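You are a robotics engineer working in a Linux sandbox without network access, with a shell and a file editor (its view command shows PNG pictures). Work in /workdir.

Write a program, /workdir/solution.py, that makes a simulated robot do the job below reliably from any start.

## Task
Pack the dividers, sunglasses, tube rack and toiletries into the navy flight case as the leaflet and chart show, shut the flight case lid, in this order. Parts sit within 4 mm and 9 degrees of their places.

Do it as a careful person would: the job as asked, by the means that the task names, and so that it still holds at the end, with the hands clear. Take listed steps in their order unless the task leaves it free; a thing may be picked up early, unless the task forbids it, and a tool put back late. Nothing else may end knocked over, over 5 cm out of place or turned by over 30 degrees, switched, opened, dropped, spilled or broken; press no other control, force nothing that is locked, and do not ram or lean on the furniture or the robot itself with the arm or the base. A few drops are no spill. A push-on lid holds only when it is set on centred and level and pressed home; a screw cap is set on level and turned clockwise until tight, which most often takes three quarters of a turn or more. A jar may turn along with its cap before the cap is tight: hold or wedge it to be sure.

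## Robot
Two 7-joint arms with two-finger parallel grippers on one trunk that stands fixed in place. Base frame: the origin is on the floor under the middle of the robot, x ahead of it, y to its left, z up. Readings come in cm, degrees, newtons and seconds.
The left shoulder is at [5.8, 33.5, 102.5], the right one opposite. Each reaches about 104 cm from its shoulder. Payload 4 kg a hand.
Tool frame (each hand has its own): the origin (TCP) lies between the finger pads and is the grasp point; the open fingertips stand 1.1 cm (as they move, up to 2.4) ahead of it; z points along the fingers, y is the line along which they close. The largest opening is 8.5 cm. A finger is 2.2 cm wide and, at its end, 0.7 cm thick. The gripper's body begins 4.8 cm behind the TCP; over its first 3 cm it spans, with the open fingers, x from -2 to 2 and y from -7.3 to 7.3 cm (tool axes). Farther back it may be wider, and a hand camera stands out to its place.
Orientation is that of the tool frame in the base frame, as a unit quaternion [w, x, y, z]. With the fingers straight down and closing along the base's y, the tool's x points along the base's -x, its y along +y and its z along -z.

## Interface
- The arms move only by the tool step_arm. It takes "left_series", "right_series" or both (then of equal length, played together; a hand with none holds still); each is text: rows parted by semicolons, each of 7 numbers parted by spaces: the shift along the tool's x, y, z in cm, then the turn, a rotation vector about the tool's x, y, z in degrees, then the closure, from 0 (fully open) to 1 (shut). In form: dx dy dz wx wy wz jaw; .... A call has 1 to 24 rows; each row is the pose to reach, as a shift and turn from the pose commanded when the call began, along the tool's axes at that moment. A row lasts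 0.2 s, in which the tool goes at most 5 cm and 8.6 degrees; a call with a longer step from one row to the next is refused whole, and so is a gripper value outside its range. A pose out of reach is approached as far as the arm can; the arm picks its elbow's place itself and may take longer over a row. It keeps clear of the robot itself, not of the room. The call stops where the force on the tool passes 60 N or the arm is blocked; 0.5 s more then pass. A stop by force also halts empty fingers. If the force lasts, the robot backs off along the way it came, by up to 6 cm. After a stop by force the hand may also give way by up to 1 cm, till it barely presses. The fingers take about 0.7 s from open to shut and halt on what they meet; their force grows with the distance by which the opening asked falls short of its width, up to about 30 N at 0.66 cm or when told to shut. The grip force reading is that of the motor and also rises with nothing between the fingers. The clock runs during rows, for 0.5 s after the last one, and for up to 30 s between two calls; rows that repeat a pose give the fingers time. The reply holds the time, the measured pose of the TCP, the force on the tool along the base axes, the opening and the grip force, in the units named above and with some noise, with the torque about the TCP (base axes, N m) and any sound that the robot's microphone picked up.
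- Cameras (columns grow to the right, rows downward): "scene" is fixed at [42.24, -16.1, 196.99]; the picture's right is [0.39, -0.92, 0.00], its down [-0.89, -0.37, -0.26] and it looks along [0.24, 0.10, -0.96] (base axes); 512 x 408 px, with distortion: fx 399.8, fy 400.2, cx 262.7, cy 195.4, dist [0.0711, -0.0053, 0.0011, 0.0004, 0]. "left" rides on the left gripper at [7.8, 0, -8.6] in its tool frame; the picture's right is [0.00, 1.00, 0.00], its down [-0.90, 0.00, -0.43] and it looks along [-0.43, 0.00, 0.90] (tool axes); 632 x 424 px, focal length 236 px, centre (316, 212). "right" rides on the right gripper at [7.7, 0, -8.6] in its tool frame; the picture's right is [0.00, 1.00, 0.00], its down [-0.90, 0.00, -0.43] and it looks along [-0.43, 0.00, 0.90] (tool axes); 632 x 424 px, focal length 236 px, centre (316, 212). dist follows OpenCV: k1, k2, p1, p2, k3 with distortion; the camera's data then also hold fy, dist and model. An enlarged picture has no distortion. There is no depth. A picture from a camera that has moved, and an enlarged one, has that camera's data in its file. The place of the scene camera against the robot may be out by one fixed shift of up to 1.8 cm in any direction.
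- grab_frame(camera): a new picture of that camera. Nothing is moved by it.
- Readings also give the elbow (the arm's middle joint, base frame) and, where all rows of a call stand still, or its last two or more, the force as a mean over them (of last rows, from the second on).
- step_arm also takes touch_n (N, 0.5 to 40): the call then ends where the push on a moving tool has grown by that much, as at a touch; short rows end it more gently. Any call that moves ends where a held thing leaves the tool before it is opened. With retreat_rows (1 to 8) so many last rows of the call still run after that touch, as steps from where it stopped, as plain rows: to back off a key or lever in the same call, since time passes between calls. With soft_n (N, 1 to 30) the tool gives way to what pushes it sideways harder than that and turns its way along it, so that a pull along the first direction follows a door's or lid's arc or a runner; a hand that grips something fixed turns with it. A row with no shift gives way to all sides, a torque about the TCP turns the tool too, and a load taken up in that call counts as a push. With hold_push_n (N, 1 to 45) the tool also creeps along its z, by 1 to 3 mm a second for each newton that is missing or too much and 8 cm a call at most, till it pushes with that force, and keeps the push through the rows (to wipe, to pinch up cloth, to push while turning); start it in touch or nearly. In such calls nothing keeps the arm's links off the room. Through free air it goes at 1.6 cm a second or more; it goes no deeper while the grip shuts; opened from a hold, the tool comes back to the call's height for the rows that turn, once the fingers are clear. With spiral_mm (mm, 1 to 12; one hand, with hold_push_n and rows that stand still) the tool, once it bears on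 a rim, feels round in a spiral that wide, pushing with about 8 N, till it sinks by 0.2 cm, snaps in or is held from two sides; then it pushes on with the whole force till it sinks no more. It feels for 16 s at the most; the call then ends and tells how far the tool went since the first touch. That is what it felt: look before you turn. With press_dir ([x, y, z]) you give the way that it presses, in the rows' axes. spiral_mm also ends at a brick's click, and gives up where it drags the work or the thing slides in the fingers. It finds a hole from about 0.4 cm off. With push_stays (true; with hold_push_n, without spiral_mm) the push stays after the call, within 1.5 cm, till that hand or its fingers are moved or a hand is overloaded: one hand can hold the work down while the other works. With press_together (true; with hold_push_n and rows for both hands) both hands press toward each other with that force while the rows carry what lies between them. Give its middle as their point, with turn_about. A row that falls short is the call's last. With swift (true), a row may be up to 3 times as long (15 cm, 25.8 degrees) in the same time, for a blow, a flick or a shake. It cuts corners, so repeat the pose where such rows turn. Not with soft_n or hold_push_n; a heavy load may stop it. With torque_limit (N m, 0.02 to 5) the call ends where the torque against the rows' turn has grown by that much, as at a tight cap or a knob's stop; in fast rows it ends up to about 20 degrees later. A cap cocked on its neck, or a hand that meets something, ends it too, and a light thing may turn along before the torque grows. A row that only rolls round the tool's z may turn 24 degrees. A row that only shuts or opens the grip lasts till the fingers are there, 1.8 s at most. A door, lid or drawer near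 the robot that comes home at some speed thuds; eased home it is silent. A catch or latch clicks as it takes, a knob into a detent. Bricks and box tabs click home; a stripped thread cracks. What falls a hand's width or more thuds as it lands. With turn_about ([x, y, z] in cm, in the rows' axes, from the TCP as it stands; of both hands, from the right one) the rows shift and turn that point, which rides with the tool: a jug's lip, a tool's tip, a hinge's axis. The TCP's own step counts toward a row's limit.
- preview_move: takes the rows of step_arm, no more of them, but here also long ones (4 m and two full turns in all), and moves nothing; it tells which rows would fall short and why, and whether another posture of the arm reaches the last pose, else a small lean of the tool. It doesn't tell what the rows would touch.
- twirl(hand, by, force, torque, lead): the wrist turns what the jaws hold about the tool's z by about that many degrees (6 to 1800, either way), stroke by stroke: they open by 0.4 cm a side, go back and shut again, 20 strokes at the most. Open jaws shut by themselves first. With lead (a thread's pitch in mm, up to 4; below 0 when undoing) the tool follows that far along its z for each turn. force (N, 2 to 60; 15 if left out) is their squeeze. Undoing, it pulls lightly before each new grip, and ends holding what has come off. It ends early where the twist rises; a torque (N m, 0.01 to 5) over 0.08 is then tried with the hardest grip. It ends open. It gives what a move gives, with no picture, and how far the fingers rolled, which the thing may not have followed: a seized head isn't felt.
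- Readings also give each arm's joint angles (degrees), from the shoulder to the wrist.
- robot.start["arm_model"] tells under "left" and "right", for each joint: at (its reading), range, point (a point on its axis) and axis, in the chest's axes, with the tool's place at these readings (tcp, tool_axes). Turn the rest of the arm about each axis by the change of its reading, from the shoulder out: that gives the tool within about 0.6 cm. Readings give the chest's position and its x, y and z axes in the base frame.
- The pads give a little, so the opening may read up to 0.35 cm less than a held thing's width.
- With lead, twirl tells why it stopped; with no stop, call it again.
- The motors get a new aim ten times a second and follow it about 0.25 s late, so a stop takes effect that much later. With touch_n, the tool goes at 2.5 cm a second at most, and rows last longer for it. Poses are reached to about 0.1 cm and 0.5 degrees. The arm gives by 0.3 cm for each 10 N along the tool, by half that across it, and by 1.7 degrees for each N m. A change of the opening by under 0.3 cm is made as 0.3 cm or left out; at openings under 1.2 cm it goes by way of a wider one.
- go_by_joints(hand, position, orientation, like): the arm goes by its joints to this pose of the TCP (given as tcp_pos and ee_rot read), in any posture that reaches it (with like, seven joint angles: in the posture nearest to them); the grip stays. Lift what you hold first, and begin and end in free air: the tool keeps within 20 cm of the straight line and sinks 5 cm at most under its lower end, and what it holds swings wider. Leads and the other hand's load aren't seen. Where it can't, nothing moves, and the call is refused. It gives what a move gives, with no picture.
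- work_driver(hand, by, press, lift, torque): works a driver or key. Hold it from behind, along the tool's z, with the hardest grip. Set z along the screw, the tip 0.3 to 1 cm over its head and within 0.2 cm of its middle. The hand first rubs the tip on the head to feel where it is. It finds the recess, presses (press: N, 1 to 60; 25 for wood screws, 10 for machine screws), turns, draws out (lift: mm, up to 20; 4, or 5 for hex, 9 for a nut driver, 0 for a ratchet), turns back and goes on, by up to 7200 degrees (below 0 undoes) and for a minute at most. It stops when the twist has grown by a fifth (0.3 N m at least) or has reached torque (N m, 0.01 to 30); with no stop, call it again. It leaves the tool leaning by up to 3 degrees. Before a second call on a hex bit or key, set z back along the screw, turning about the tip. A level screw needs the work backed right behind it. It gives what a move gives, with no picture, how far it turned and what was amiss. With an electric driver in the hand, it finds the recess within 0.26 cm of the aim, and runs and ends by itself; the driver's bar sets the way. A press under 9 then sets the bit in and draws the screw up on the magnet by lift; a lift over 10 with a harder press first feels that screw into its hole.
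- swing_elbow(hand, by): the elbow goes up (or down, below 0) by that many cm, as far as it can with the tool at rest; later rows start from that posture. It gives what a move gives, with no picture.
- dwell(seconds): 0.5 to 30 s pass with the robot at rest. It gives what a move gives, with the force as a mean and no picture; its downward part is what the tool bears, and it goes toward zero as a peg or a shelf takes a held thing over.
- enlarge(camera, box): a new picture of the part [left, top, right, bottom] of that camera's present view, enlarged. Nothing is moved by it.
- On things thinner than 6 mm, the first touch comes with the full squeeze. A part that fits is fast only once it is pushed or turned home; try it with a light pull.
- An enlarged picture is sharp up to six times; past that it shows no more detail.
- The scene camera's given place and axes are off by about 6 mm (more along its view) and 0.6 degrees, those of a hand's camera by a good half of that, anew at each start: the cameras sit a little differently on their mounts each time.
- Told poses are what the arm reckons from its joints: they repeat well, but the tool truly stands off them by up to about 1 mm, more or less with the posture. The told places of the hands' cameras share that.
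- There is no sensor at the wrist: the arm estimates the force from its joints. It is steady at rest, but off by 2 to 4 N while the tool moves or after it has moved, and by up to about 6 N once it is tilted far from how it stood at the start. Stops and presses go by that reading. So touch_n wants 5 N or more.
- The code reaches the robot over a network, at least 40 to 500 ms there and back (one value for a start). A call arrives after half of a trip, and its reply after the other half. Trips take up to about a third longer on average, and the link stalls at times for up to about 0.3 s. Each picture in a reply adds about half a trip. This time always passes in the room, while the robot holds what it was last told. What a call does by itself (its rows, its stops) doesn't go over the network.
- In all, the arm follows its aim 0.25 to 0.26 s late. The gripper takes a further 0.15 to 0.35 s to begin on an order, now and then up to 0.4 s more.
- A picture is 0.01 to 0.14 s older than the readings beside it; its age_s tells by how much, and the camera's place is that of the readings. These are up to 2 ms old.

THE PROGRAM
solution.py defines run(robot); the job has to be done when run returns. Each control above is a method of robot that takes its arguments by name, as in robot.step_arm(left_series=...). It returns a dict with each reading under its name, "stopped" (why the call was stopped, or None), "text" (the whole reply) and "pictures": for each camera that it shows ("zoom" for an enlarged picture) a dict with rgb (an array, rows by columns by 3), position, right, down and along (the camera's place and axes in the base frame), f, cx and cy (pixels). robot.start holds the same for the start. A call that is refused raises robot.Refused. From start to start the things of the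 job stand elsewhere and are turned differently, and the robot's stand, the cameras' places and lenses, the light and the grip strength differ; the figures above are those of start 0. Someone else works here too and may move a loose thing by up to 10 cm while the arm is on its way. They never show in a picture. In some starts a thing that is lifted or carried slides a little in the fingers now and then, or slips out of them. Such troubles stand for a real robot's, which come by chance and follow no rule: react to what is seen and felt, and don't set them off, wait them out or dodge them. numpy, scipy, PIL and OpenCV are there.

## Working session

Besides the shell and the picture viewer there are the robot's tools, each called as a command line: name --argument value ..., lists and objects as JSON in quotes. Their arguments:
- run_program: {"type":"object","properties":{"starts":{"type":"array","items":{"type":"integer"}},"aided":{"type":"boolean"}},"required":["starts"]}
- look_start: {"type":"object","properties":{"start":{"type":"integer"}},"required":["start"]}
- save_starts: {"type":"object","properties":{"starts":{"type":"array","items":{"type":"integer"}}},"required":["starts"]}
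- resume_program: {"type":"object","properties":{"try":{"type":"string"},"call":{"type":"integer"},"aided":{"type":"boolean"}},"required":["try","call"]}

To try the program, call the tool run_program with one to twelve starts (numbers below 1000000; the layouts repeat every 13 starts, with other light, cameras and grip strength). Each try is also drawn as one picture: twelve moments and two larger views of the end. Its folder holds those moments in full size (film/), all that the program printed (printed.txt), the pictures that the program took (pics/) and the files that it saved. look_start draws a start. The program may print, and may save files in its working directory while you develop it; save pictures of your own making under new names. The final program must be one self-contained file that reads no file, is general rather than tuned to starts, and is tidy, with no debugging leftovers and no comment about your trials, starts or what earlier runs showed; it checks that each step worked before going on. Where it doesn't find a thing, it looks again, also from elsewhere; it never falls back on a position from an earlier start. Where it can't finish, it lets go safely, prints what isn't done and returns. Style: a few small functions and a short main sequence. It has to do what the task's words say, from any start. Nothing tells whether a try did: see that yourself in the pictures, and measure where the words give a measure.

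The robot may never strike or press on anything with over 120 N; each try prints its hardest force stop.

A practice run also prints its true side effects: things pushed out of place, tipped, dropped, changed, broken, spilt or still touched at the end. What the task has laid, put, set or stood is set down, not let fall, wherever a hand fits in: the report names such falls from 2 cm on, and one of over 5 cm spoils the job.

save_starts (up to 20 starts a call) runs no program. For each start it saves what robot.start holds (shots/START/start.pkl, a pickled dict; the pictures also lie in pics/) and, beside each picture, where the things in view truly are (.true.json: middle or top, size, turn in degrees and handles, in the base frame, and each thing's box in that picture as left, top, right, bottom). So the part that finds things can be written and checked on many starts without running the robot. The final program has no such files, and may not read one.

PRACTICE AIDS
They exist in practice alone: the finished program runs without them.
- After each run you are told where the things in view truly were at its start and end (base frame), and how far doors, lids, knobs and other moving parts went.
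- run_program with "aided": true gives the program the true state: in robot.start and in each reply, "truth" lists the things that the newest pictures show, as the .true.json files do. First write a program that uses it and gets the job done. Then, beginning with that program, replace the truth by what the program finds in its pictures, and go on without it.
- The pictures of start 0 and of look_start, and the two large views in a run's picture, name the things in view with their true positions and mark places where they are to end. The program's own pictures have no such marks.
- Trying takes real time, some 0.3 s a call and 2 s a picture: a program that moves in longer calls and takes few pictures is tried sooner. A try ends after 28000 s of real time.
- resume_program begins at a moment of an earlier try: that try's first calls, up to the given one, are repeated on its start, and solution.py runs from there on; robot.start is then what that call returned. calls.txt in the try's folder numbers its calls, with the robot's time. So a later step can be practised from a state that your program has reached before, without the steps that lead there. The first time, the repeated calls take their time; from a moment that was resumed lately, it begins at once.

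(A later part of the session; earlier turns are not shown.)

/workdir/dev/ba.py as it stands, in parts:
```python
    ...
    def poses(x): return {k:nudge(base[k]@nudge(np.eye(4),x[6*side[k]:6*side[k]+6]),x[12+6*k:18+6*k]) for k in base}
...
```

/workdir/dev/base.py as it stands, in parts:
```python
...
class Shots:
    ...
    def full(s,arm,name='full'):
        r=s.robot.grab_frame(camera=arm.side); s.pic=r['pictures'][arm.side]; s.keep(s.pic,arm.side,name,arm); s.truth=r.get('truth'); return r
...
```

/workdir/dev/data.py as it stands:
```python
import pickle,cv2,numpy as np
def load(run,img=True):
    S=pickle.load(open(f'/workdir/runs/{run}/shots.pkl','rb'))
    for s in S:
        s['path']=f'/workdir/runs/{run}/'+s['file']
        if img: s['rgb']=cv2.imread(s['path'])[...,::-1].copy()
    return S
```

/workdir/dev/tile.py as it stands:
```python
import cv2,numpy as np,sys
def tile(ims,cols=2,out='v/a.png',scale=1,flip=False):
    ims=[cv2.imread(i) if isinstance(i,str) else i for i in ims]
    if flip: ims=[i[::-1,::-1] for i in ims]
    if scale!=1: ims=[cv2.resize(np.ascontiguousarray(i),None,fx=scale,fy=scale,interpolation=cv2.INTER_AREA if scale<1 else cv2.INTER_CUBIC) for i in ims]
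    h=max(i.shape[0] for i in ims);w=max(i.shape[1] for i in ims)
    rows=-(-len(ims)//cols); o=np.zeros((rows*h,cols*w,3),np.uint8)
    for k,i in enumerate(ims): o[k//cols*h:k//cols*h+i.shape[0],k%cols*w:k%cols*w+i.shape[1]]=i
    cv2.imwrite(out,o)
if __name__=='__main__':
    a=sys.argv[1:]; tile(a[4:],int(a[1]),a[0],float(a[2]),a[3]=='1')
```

View /workdir/v/a.png

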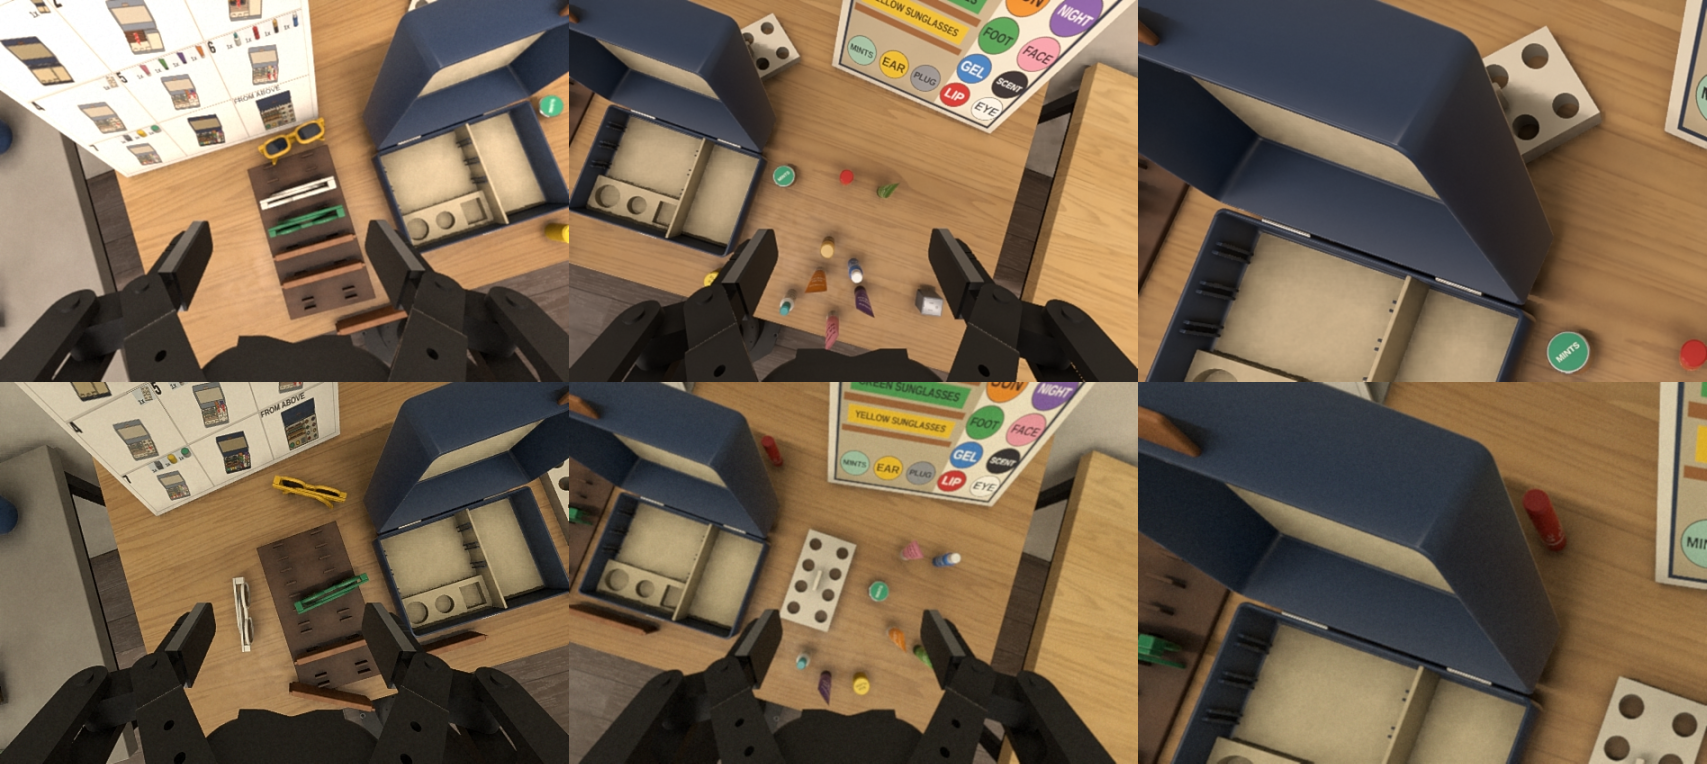

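```bash
mkdir -p /workdir/src; cd /workdir/src; cat > a_geometry.py <<'E'
"""Packs the flight case as its leaflet and chart show, then shuts the lid.

Lengths are in cm and angles in degrees; a pose is a 4 x 4 matrix. Things are found by their
colours in the hand cameras' pictures and measured by fitting their shapes to the edges there.
"""
import itertools
from functools import lru_cache

import cv2
import numpy as np
from scipy.spatial import ConvexHull
from scipy.spatial.transform import Rotation


class Trouble(Exception):
    """A step did not go as it should."""


# ---------------------------------------------------------------- geometry

UP = np.array([0.0, 0.0, 1.0])


def turn(axis, degrees):
    c, s = np.cos(np.radians(degrees)), np.sin(np.radians(degrees))
    return np.array({"x": [[1, 0, 0], [0, c, -s], [0, s, c]], "y": [[c, 0, s], [0, 1, 0], [-s, 0, c]],
                     "z": [[c, -s, 0], [s, c, 0], [0, 0, 1]]}[axis])


def pose(place=(0, 0, 0), axes=np.eye(3)):
    T = np.eye(4)
    T[:3, :3], T[:3, 3] = axes, place
    return T


def inv(T):
    return pose(-T[:3, 3] @ T[:3, :3], T[:3, :3].T)


def apply(T, points):
    return np.asarray(points) @ T[:3, :3].T + T[:3, 3]


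def shifted(T, by):
    return pose(by) @ T


def raised(T, by):
    return shifted(T, by * UP)


def unit(v):
    return v / (np.linalg.norm(v, axis=-1, keepdims=True) + 1e-12)


def rotvec(axes):
    return Rotation.from_matrix(axes).as_rotvec(degrees=True)


def nudged(T, step):
    """T shifted by step[:3] and turned about its own origin by the rotation vector step[3:]."""
    return pose(T[:3, 3] + step[:3], Rotation.from_rotvec(step[3:], degrees=True).as_matrix() @ T[:3, :3])


def offset(T, to):
    """The step that nudges T to the other pose."""
    return np.r_[to[:3, 3] - T[:3, 3], rotvec(to[:3, :3] @ T[:3, :3].T)]


def apart(T, to):
    """Distance and angle between two poses."""
    return np.linalg.norm(offset(T, to).reshape(2, 3), axis=1)


def between(T, to, count):
    step = offset(T, to)
    return [nudged(T, step * k / count) for k in range(1, count + 1)]


# A block is a box or a cylinder about its z, as five rows: three axes, centre, half sizes.
# A cylinder's second half size is 0. A body is an array of blocks.

def block(x0, x1, y0, y1, z0, z1):
    low, high = np.array([x0, y0, z0]), np.array([x1, y1, z1])
    return np.vstack([np.eye(3), (low + high) / 2, abs(high - low) / 2])[None]


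def drum(radius, z0, z1):
    return block(-radius, radius, 0, 0, z0, z1)


def along(section, start, end, beyond=0.0):
    """A block's section, drawn out from one point to another with its x kept as near to x as may be."""
    start, end = np.array(start, float), np.array(end, float)
    z = unit(end - start)
    y = unit(np.cross(z, [1, 1e-6, 0]))
    half = [*section[0, 4, :2], np.linalg.norm(end - start) / 2 + beyond]
    return np.array([[np.cross(y, z), y, z, (start + end) / 2, half]])


def moved(T, body):
    out = body.copy()
    out[:, :4] = body[:, :4] @ T[:3, :3].T
    out[:, 3] += T[:3, 3]
    return out


def extent(body, lines):
    """How far each block reaches from its centre along each of its lines."""
    c, half = abs(lines @ body[:, :3].transpose(0, 2, 1)), body[:, None, 4]
    across = np.where(half[..., 1] == 0, half[..., 0] * np.hypot(c[..., 0], c[..., 1]), (c * half)[..., :2].sum(-1))
    return across + c[..., 2] * half[..., 2]


def gaps(body, others, far=3.0):
    """The gap from each block of a body to the nearest of the others; below 0 they overlap."""
    out = np.full(len(body), far)
    half = np.where(others[:, 4] == 0, others[:, 4, :1], others[:, 4])
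    local = np.einsum("jab,ijb->ija", others[:, :3], body[:, None, 3] - others[:, 3])
    rough = np.linalg.norm(np.maximum(abs(local) - half, 0), axis=2) - np.linalg.norm(body[:, 4], axis=1)[:, None]
    i, j = np.nonzero(rough < far)
    a, b = body[i], others[j]
    way = (b[:, 3] - a[:, 3])[:, None]
    crossed = np.cross(a[:, :3, None], b[:, None, :3]).reshape(-1, 9, 3)
    radial = [np.cross(c[:, 2:3], np.cross(way, c[:, 2:3])) for c in (a, b)]
    lines = unit(np.concatenate([a[:, :3], b[:, :3], unit(crossed + 1e-6), *radial], 1) + 1e-9)
    np.minimum.at(out, i, (abs((lines * way).sum(2)) - extent(a, lines) - extent(b, lines)).max(1))
    return out


def screened(points, eye, body, grown=0.0):
    """Which points have a block of the body between them and the eye."""
    half = np.where(body[:, 4] == 0, body[:, 4, :1], body[:, 4]) + grown
    start = np.einsum("jab,jb->ja", body[:, :3], eye - body[:, 3])
    way = ((points - eye) @ body[:, :3].reshape(-1, 3).T).reshape(len(points), len(body), 3) + 1e-9
    t0, t1 = (-half - start) / way, (half - start) / way
    enter, leave = np.minimum(t0, t1).max(2), np.maximum(t0, t1).min(2)
    return ((enter < leave) & (enter < 1) & (leave > 0)).any(1)


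# ---------------------------------------------------------------- the robot's shape and reach

SIDES = {"left": 1, "right": -1}
UPPER_ARM, FOREARM, HAND, JAWS = 42.08, 31.43, 30.95, 8.5
JOINT_SIGNS = {"left": np.array([-1, 1, 1, 1, 1, 1, 1]), "right": np.array([1, 1, -1, 1, -1, 1, -1])}
JOINT_LIMITS = np.array([165, 118, 165, 140, 140, 111, 166])
FLANGE = np.diag([-1.0, -1.0, 1.0])
CAMERA = pose([7.7, 0, -8.6], turn("y", -25.5) @ turn("z", 90))


def shoulder(side):
    return np.array([6.0, 33.0 * SIDES[side], 102.48])


def fingertip(width):
    """How far ahead of the TCP the fingers end at this opening."""
    return np.sqrt(5.75 ** 2 - (width / 2 - 0.55) ** 2) - 3.3


@lru_cache(None)
def hand_body(width):
    """The hand in its tool frame; its first two blocks are the pads."""
    y, z = width / 2, fingertip(width)
    swing = np.radians(40.05 - 7.4) - np.arcsin((y - 0.55) / 5.75)
    crank = 3.06 + 3.18 * np.cos(swing), -8.35 + 3.18 * np.sin(swing)
    body = [block(-1.1, 1.1, s * y, s * (y + 0.8), z - 3.75, z) for s in (1, -1)]
    for s in (1, -1):
        body += [block(-0.75, 0.75, s * (y + 0.5), s * (y + 1.45), z - 4.5, z - 0.55),
                 along(block(-1.95, 1.95, -0.6, 0.6, 0, 1), (0, s * 1.32, -7.75), (0, s * (y + 0.77), z - 4.45), 0.6),
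                 along(block(-1.4, 1.4, -0.6, 0.6, 0, 1), (0, s * crank[0], crank[1]), (0, s * (y + 2.57), z - 5.1), 0.6),
                 block(-1.4, 1.4, s * (y + 0.5), s * (y + 2.6), z - 6.0, z - 4.1)]
    body += [block(-1.6, 1.6, -2.4, 2.4, -7, -4.8), block(-1.6, 1.6, -4.3, 4.3, -10, -6.2), drum(3.8, -15, -9.8),
             drum(4.6, -HAND, -15), block(-5.8, -3, -1.7, 1.7, -12.1, -8.3),
             moved(CAMERA, block(-1.3, 1.3, -1.3, 1.3, -2.7, -0.3))]
    return np.concatenate(body)


def tool_axes(tilt, heading, roll):
    """Fingers tilted from straight down toward a heading, with the camera's side toward the heading roll."""
    return turn("z", heading) @ turn("y", -tilt) @ turn("z", roll - heading) @ np.diag([1.0, -1.0, -1.0])


def arm_chain(side, joints):
    """The tool's pose and the forearm's body at these joint angles."""
    q = joints * JOINT_SIGNS[side]
    upper = turn("z", q[0]) @ turn("y", q[1])
    fore = upper @ turn("z", q[2]) @ turn("y", q[3])
    tool = fore @ turn("z", q[4]) @ turn("y", q[5]) @ turn("z", q[6]) @ FLANGE
    elbow = shoulder(side) + UPPER_ARM * upper[:, 2]
    wrist = elbow + FOREARM * fore[:, 2]
    hinge = (fore @ turn("z", q[4]))[:, 1]
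    links = [along(drum(5.0, 0, 1), elbow, wrist, 3.0), along(drum(4.0, 0, 1), wrist - 5.5 * hinge, wrist + 5.5 * hinge)]
    return pose(wrist + HAND * tool[:, 2], tool), np.concatenate(links)


def stretch(side, T):
    return np.linalg.norm(T[..., :3, 3] - HAND * T[..., :3, 2] - shoulder(side), axis=-1)


def posture(side, T):
    """Joint angles for a tool pose with the elbow up and a little outward, or None."""
    reach = T[:3, 3] - HAND * T[:3, 2] - shoulder(side)
    length = np.linalg.norm(reach)
    if not 28 < length < 73.1:
        return None
    line = reach / length
    foot = (UPPER_ARM ** 2 - FOREARM ** 2 + length ** 2) / (2 * length)
    up = unit(UP - line * line[2])
    out = np.cross(up, line) * SIDES[side]
    for swing in np.radians([25, 40, 12, 55]):
        elbow = line * foot + np.sqrt(UPPER_ARM ** 2 - foot ** 2) * (np.cos(swing) * up + np.sin(swing) * out)
        q, frame = [], np.eye(3)
        for link in (elbow, reach - elbow, T[:3, 2]):
            x, y, z = unit(link) @ frame
            q += [np.degrees(np.arctan2(y, x)), np.degrees(np.arctan2(np.hypot(x, y), z))]
            frame = frame @ turn("z", q[-2]) @ turn("y", q[-1])
        roll = frame.T @ T[:3, :3] @ FLANGE
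        q = np.r_[q, np.degrees(np.arctan2(roll[1, 0], roll[0, 0]))]
        for joints in (q, (q * [1, 1, 1, 1, 1, -1, 1] + [180, 180, 180, 180, 0, 180, 0]) % 360 - 180):
            if (abs(joints) < JOINT_LIMITS).all() and abs(joints[5]) > 10:
                return joints * JOINT_SIGNS[side]
    return None
E
cat > ../dev/viz.py <<'E'
import cv2,numpy as np,itertools,pickle,sys,time
from tile import tile
from data import load
np.set_printoptions(precision=2,suppress=True,linewidth=170)
from scipy.spatial.transform import Rotation as Rot
def rot_of(q): return Rot.from_quat([q[1],q[2],q[3],q[0]]).as_matrix()
def proj(s,X):
    d=np.asarray(X,float)-s['position']; z=np.maximum(d@s['along'],.2)
    return np.stack([s['cx']+s['f']*(d@s['right'])/z,s['cy']+s['f']*(d@s['down'])/z],-1)
def outline(im,pr,body,col=(0,0,255)):
    for b in body:
        if b[4,1]==0: a=np.arange(24)*np.pi/12; P=np.array([(b[4,0]*np.cos(t),b[4,0]*np.sin(t),z*b[4,2]) for t in a for z in(1,-1)])
        else: P=np.array(list(itertools.product((1,-1),repeat=3)))*b[4]
        h=cv2.convexHull(((pr(P@b[:3]+b[3])-.5)*16).astype(np.int32)); cv2.polylines(im,[h],True,col,1,cv2.LINE_AA,4)
E
cd ../dev; cat > t_hand.py <<'E'
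from viz import *; sys.path.insert(0,'../src'); from a_geometry import *
S=load('007_start10'); ims=[]
for i in (1,9,19,22,8,2,10):
    s=S[i]; im=np.clip(s['rgb'][...,::-1]*1.5,0,255).astype(np.uint8); r=s.get('other') or s['reading']
    T=pose(r['right_tcp_pos'],rot_of(r['right_ee_rot'])); q=np.array(r['right_joint angles'])
    outline(im,lambda X:proj(s,X),moved(T,hand_body(r['right_width']))[:(None if s['side']=='left' else 12)])
    if s['side']=='left': outline(im,lambda X:proj(s,X),arm_chain('right',q)[1],(0,255,0))
    ims.append(im)
tile(ims[:4]+ims[5:],3,'../v/a.png',.9)
q=posture('right',T); print(q,arm_chain('right',q)[0]-T)
E
python t_hand.py
```

```text
[ 17.87  43.62 -32.73  49.26  21.88  91.76  77.93] [[ 0.  0. -0.  0.]
 [ 0.  0. -0.  0.]
 [-0. -0.  0.  0.]
 [ 0.  0.  0.  0.]]
```

View /workdir/v/a.png

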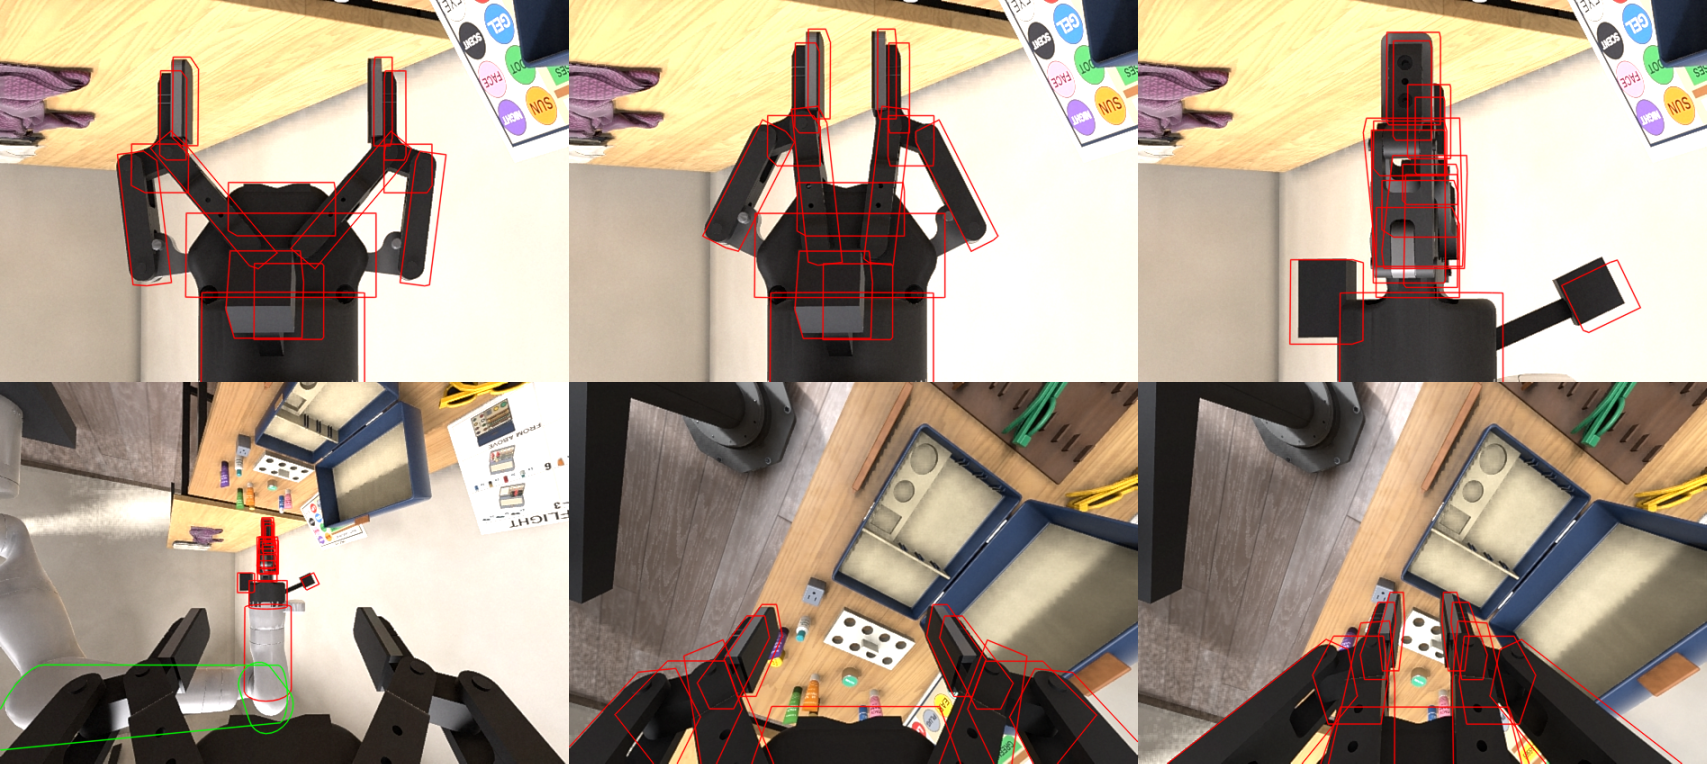

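```bash
cd /workdir/src; python - <<'E'
s=open('a_geometry.py').read()
s=s.replace("""             drum(4.6, -HAND, -15), block(-5.8, -3, -1.7, 1.7, -12.1, -8.3),
""","""             drum(4.2, -HAND, -15), block(3, 7.8, -4.6, 4.6, -18.5, -14.6), block(-5.8, -3, -1.7, 1.7, -12.1, -8.3),
""")
open('a_geometry.py','w').write(s)
E
cd ../dev; cat > truth.py <<'E'
import json,glob,numpy as np
RUNS={0:'010_start13',1:'009_start1',10:'010_start23',**{k:'010_start%d'%k for k in (2,3,4,5,6,7,8,9,11,12)}}
SHORT={'tan divider':'divider','folded white sunglasses':'white','folded green sunglasses':'green','folded yellow sunglasses':'yellow','cream tube rack':'rack','sun cream tube':'sun','night cream tube':'night','foot cream tube':'foot','face wash tube':'face','hand gel bottle':'gel','perfume roller':'perfume','lip balm stick':'lip','eye drop bottle':'eye','mint tin':'mint','earplug pot':'ear'}
def truth(k):
    out=[]
    for f in glob.glob(f'/workdir/shots/{k%13}/pics/*.true.json'):
        for t in json.load(open(f))['things']:
            t['short']=SHORT.get(t['name'],t['name'])
            if not any(o['name']==t['name'] and np.linalg.norm(np.subtract(o['centre'],t['centre']))<.5 for o in out): out.append(t)
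    if k%13==3 and not any(t['short']=='rack' for t in out): out.append(dict(short='rack',name='cream tube rack',centre=[94.6,-3.2,76],yaw=51,tilt=0,size=[9.8,18.2,4]))
    if k%13==10 and not any(t['short']=='lip' for t in out): out.append(dict(short='lip',name='lip balm stick',centre=[94.2,-8.6,77.2],yaw=0,tilt=0,size=[2.4,2.4,6.4]))
    return out
E
cat > t_col.py <<'E'
from viz import *; from truth import *; sys.path.insert(0,'../src'); from a_geometry import *
import collections
D=collections.defaultdict(list)
def feat(c): l=np.log(np.asarray(c,float)+8); return np.stack([l[...,0]-l[...,1],l[...,2]-l[...,1],l.mean(-1)],-1)
for k,run in sorted(RUNS.items()):
    S=load(run); Tr=truth(k); tabs=[]
    for s in S:
        if s['name']!='tile': continue
        r=s['reading'];sd=s['side'];T=pose(r[sd+'_tcp_pos'],rot_of(r[sd+'_ee_rot'])); hb=moved(T,hand_body(8.5))[:12]
        def cols(P):
            q=proj(s,P); ok=(q[:,0]>2)&(q[:,0]<630)&(q[:,1]>2)&(q[:,1]<422)&~screened(P,np.array(s['position']),hb,.4); q=q[ok].astype(int); return s['rgb'][q[:,1],q[:,0]]
        G=np.array([(x,y,74) for x in np.arange(50,92,.7) for y in np.arange(-52,55,.7)]); f=feat(cols(G)); 
        w=f[(f[:,0]>.05)&(f[:,0]<.5)&(f[:,1]<-.25)&(f[:,1]>-.75)]
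        if len(w)<100: continue
        ref=np.median(w,0); ref[2]=np.percentile(w[:,2],60); tabs.append((sd,*ref)); D['table'].append(f[::20]-ref)
        for t in Tr:
            if t['tilt']>10: continue
            h=t['size'][2]; O=pose(np.array(t['centre'])-[0,0,h/2],turn('z',t['yaw'])); n=t['short']
            if n=='divider': P=[(x,0,2.9) for x in range(-6,7)]+[(x,0,1.5) for x in range(-6,7)]
            elif n in('white','green','yellow'): P=[(x,.3,4) for x in np.linspace(-1.5,1.5,5)]+[(x,-.4,3.9) for x in (-6.3,6.3,-6.2,6.2)]
            elif n=='rack': P=[(x,y,1.5) for x in(-2.8,2.8) for y in(-4.4,0,4.4)]
            else: P=[(a,b,z) for z in np.linspace(.6,h-.2,8) for a,b in((.4,0),(-.4,0))]
            D[n].append(feat(cols(apply(O,np.array(P,float))))-ref)
    print(k,[ (sd,np.mean([t[1:] for t in tabs if t[0]==sd],0),np.std([t[1:] for t in tabs if t[0]==sd],0)) for sd in('left','right')].__repr__().replace('array',''))
ims=[]
for n,v in D.items():
    v=np.vstack(v); im=np.full((300,460,3),255,np.uint8)
    for g in np.arange(-2,2.1,.5):
        c=(0,0,0) if g==0 else (215,215,215)
        cv2.line(im,(int(170+g*75),0),(int(170+g*75),300),c) if g<1.6 else 0; cv2.line(im,(0,int(170-g*75)),(460,int(170-g*75)),c)
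    cv2.line(im,(420,0),(420,300),(0,0,0)); [cv2.line(im,(420-50*j,0),(420-50*j,300),(215,215,215)) for j in(1,2)]
    for a,b,l in v:
        col=np.clip(np.exp(np.array([b-.4,0,a+.25])-(a+b-.15)/3+l+4.8),0,220); 
        cv2.circle(im,(int(170+a*75),int(170-b*75)),1,tuple(map(int,col)),-1); cv2.circle(im,(int(420+l*50),int(170-b*75)),1,tuple(map(int,col)),-1)
    cv2.putText(im,n,(5,20),0,.7,(0,0,0),2); ims.append(im)
tile(ims,4,'../v/a.png')
E
python t_col.py
```

```text
0 [('left', ([ 0.23, -0.32,  5.06]), ([0.01, 0.02, 0.05])), ('right', ([ 0.26, -0.35,  5.02]), ([0.01, 0.03, 0.05]))]
1 [('left', ([ 0.22, -0.34,  4.58]), ([0.01, 0.03, 0.06])), ('right', ([ 0.14, -0.3 ,  4.84]), ([0.01, 0.02, 0.08]))]
2 [('left', ([ 0.31, -0.39,  4.9 ]), ([0.02, 0.05, 0.09])), ('right', ([ 0.26, -0.37,  4.82]), ([0.01, 0.03, 0.08]))]
3 [('left', ([ 0.28, -0.38,  4.96]), ([0.01, 0.03, 0.08])), ('right', ([ 0.28, -0.39,  4.87]), ([0.01, 0.03, 0.04]))]
4 [('left', ([ 0.26, -0.37,  4.8 ]), ([0.01, 0.05, 0.07])), ('right', ([ 0.27, -0.4 ,  4.77]), ([0.01, 0.03, 0.05]))]
5 [('left', ([ 0.27, -0.38,  4.85]), ([0.01, 0.03, 0.09])), ('right', ([ 0.29, -0.39,  4.86]), ([0.01, 0.03, 0.06]))]
6 [('left', ([ 0.25, -0.38,  4.82]), ([0.01, 0.04, 0.09])), ('right', ([ 0.2 , -0.39,  4.86]), ([0.01, 0.03, 0.08]))]
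7 [('left', ([ 0.28, -0.38,  4.77]), ([0.01, 0.04, 0.04])), ('right', ([ 0.3 , -0.41,  4.91]), ([0.03, 0.05, 0.05]))]
8 [('left', ([ 0.22, -0.38,  4.91]), ([0.01, 0.03, 0.13])), ('right', ([ 0.25, -0.38,  5.  ]), ([0.01, 0.03, 0.08]))]
9 [('left', ([ 0.25, -0.35,  4.7 ]), ([0.01, 0.02, 0.11])), ('right', ([ 0.25, -0.38,  4.8 ]), ([0.01, 0.02, 0.04]))]
10 [('left', ([ 0.25, -0.4 ,  4.78]), ([0.03, 0.06, 0.04])), ('right', ([ 0.26, -0.4 ,  4.81]), ([0.01, 0.05, 0.05]))]
11 [('left', ([ 0.29, -0.38,  4.74]), ([0.01, 0.03, 0.05])), ('right', ([ 0.31, -0.38,  4.82]), ([0.01, 0.03, 0.08]))]
12 [('left', ([ 0.2 , -0.36,  4.95]), ([0.01, 0.03, 0.11])), ('right', ([ 0.19, -0.33,  4.99]), ([0.01, 0.03, 0.06]))]
```

View /workdir/v/a.png

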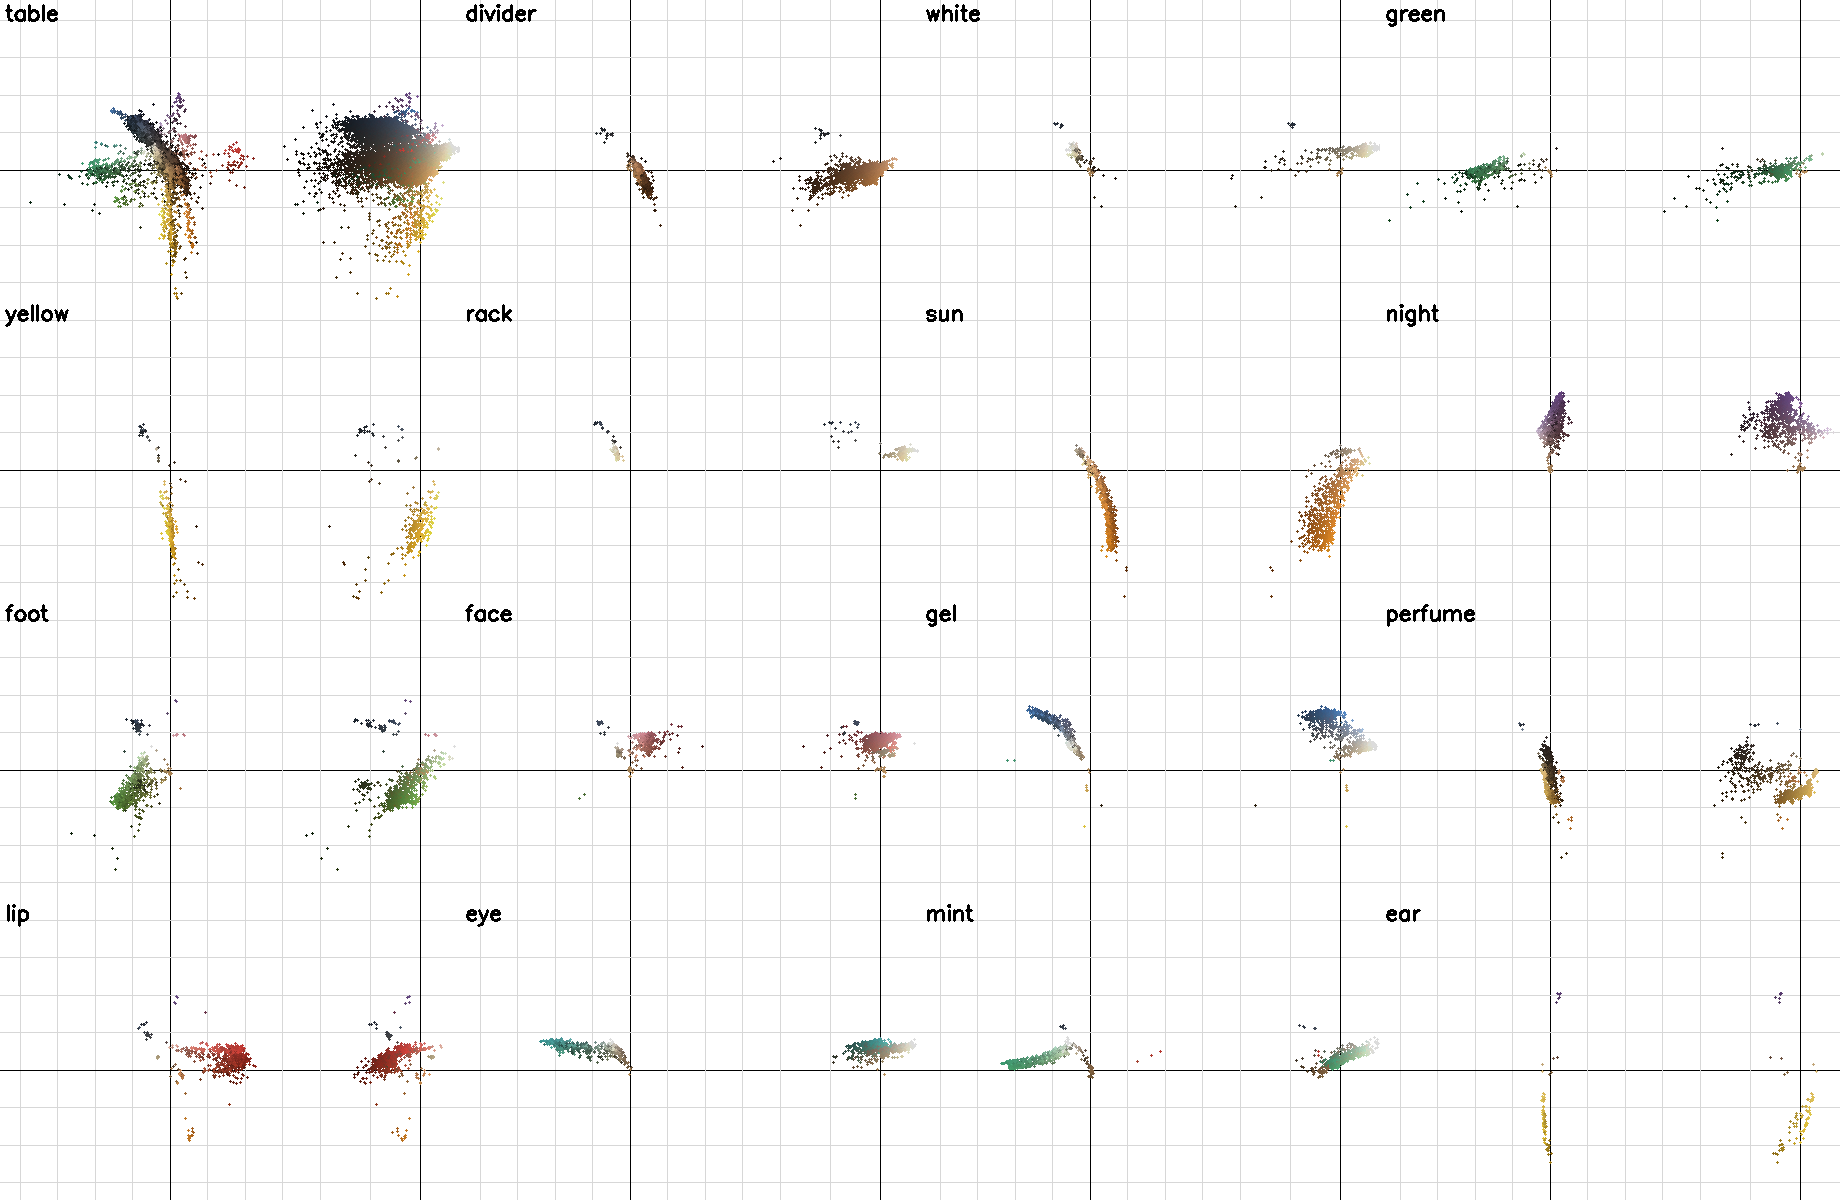

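```bash
cd /workdir/dev; python - <<'E'
import pickle,numpy as np
cams,CT,par,LT,lp=pickle.load(open('case_fit2.pkl','rb'))
f=lambda p:' '.join('%s=%.2f'%(k,v) for k,v in p.items())
print(f(par)); print(f(lp)); np.set_printoptions(precision=3,suppress=True); print(np.linalg.inv(CT)@LT)
for n,T,p in pickle.load(open('parts_fit2.pkl','rb')):
    if n!='div2': print(n,f(p))
E
python -c "
from data import *
from tile import tile
import numpy as np
ims=[]
for r,i in (('010_start13',15),('010_start3',31),('010_start23',15),('009_start1',31),('010_start8',13),('010_start2',29)):
    S=load(r); ims.append(S[i]['path'])
tile(ims,3,'../v/a.png',.9)
"
```

```text
L=9.59 W=13.47 H=4.17 t=0.41 c=0.28 fl=0.70 lx=8.85 ly=12.72 py=-2.89 pt=0.19 ph=3.69 ix=-3.02 iz=1.61 rx=-6.10 y1=10.38 y2=5.19 y3=0.00 r1=2.09 r2=1.68 sq=1.79 s0=-1.06 ds=3.59 gap=0.27 rt=0.14 rl=0.48 rh=3.51 hy=2.08 hl=0.00 hx=0.00 hz=0.00
L=9.57 W=13.43 D=6.92 t=0.34 c=0.23 z0=0.00 li=6.49 lx=9.17 ly=12.74 x0=0.20 tw=2.16 t0=0.38 t1=1.44 tt=1.23
[[-0.18   0.001  0.984  9.791]
 [ 0.     1.    -0.001 -0.009]
 [-0.984  0.    -0.18   4.08 ]
 [ 0.     0.     0.     1.   ]]
div1 bl=7.29 t=0.55 h=3.00 c=0.16 tl=7.80 tt=0.21 z0=0.22 z1=2.99
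rack L=9.09 W=4.91 h=1.50 x1=2.20 x2=6.59 y=2.79 r=1.28 hl=1.98 ht=0.36 hh=4.00 c=0.08
sun cream r=1.20 ch=1.99 H=8.70 w=1.77 t=0.10 r1=1.20 a2=1.26 b2=0.92 a3=1.50 b3=0.55 c=0.19
night r=1.19 ch=1.97 H=8.10 w=1.78 t=0.11 r1=1.21 a2=1.35 b2=0.88 a3=1.51 b3=0.59 c=0.17
foot r=1.17 ch=1.98 H=8.70 w=1.73 t=0.15 r1=1.22 a2=1.35 b2=0.95 a3=1.50 b3=0.55 c=0.12
face r=1.21 ch=1.98 H=8.10 w=1.79 t=0.08 r1=1.22 a2=1.25 b2=0.97 a3=1.51 b3=0.65 c=0.19
gel r=1.20 h1=5.48 h2=5.77 r2=0.80 rc=0.91 H=7.40 c=0.22
perfume r=1.19 h1=4.35 h2=4.57 r2=1.20 rc=1.19 H=7.20 c=0.20
eye r=1.21 h1=3.73 h2=4.14 r2=0.80 rc=0.78 H=6.00 c=0.26
mint r=1.99 H=2.60 c=0.21 rl=1.79
ear r=1.58 H=3.00 c=0.23 rl=1.42
plug a=1.98 b=1.66 H=3.69 c=0.16 px=-0.77 pr=0.28 sx=0.39 sy=0.64 sl=0.40 sw=0.10
white cx=3.38 a=2.72 b=2.51 cz=2.50 e=0.80 rr=0.30 la=0.00 lb=0.00 yf=-1.05 bx=1.01 bz0=3.25 bz1=3.89 hx=5.70 X=6.86 hz0=3.35 hz1=4.22 y1=0.09 y2=0.59 tt=0.41 tz0=3.35 tz1=4.28 kx=2.01 kz0=3.30 kz1=3.90 mx=3.74 mz=2.99 ex=5.39 ez=0.83 fx=4.88
green cx=3.38 a=2.64 b=2.52 cz=2.50 e=0.98 rr=0.31 la=0.00 lb=0.00 yf=-1.05 bx=1.05 bz0=3.20 bz1=3.86 hx=5.71 X=6.87 hz0=3.32 hz1=4.24 y1=0.12 y2=0.62 tt=0.39 tz0=3.36 tz1=4.29 kx=1.88 kz0=3.29 kz1=3.96 mx=3.76 mz=2.97 ex=5.37 ez=0.91 fx=5.06
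yellow cx=3.39 a=2.70 b=2.48 cz=2.50 e=0.66 rr=0.30 la=0.00 lb=0.00 yf=-1.05 bx=0.88 bz0=3.31 bz1=3.86 hx=5.73 X=6.85 hz0=3.29 hz1=4.26 y1=0.07 y2=0.58 tt=0.42 tz0=3.34 tz1=4.24 kx=1.88 kz0=3.28 kz1=3.92 mx=3.75 mz=2.95 ex=5.35 ez=0.93 fx=5.05
```

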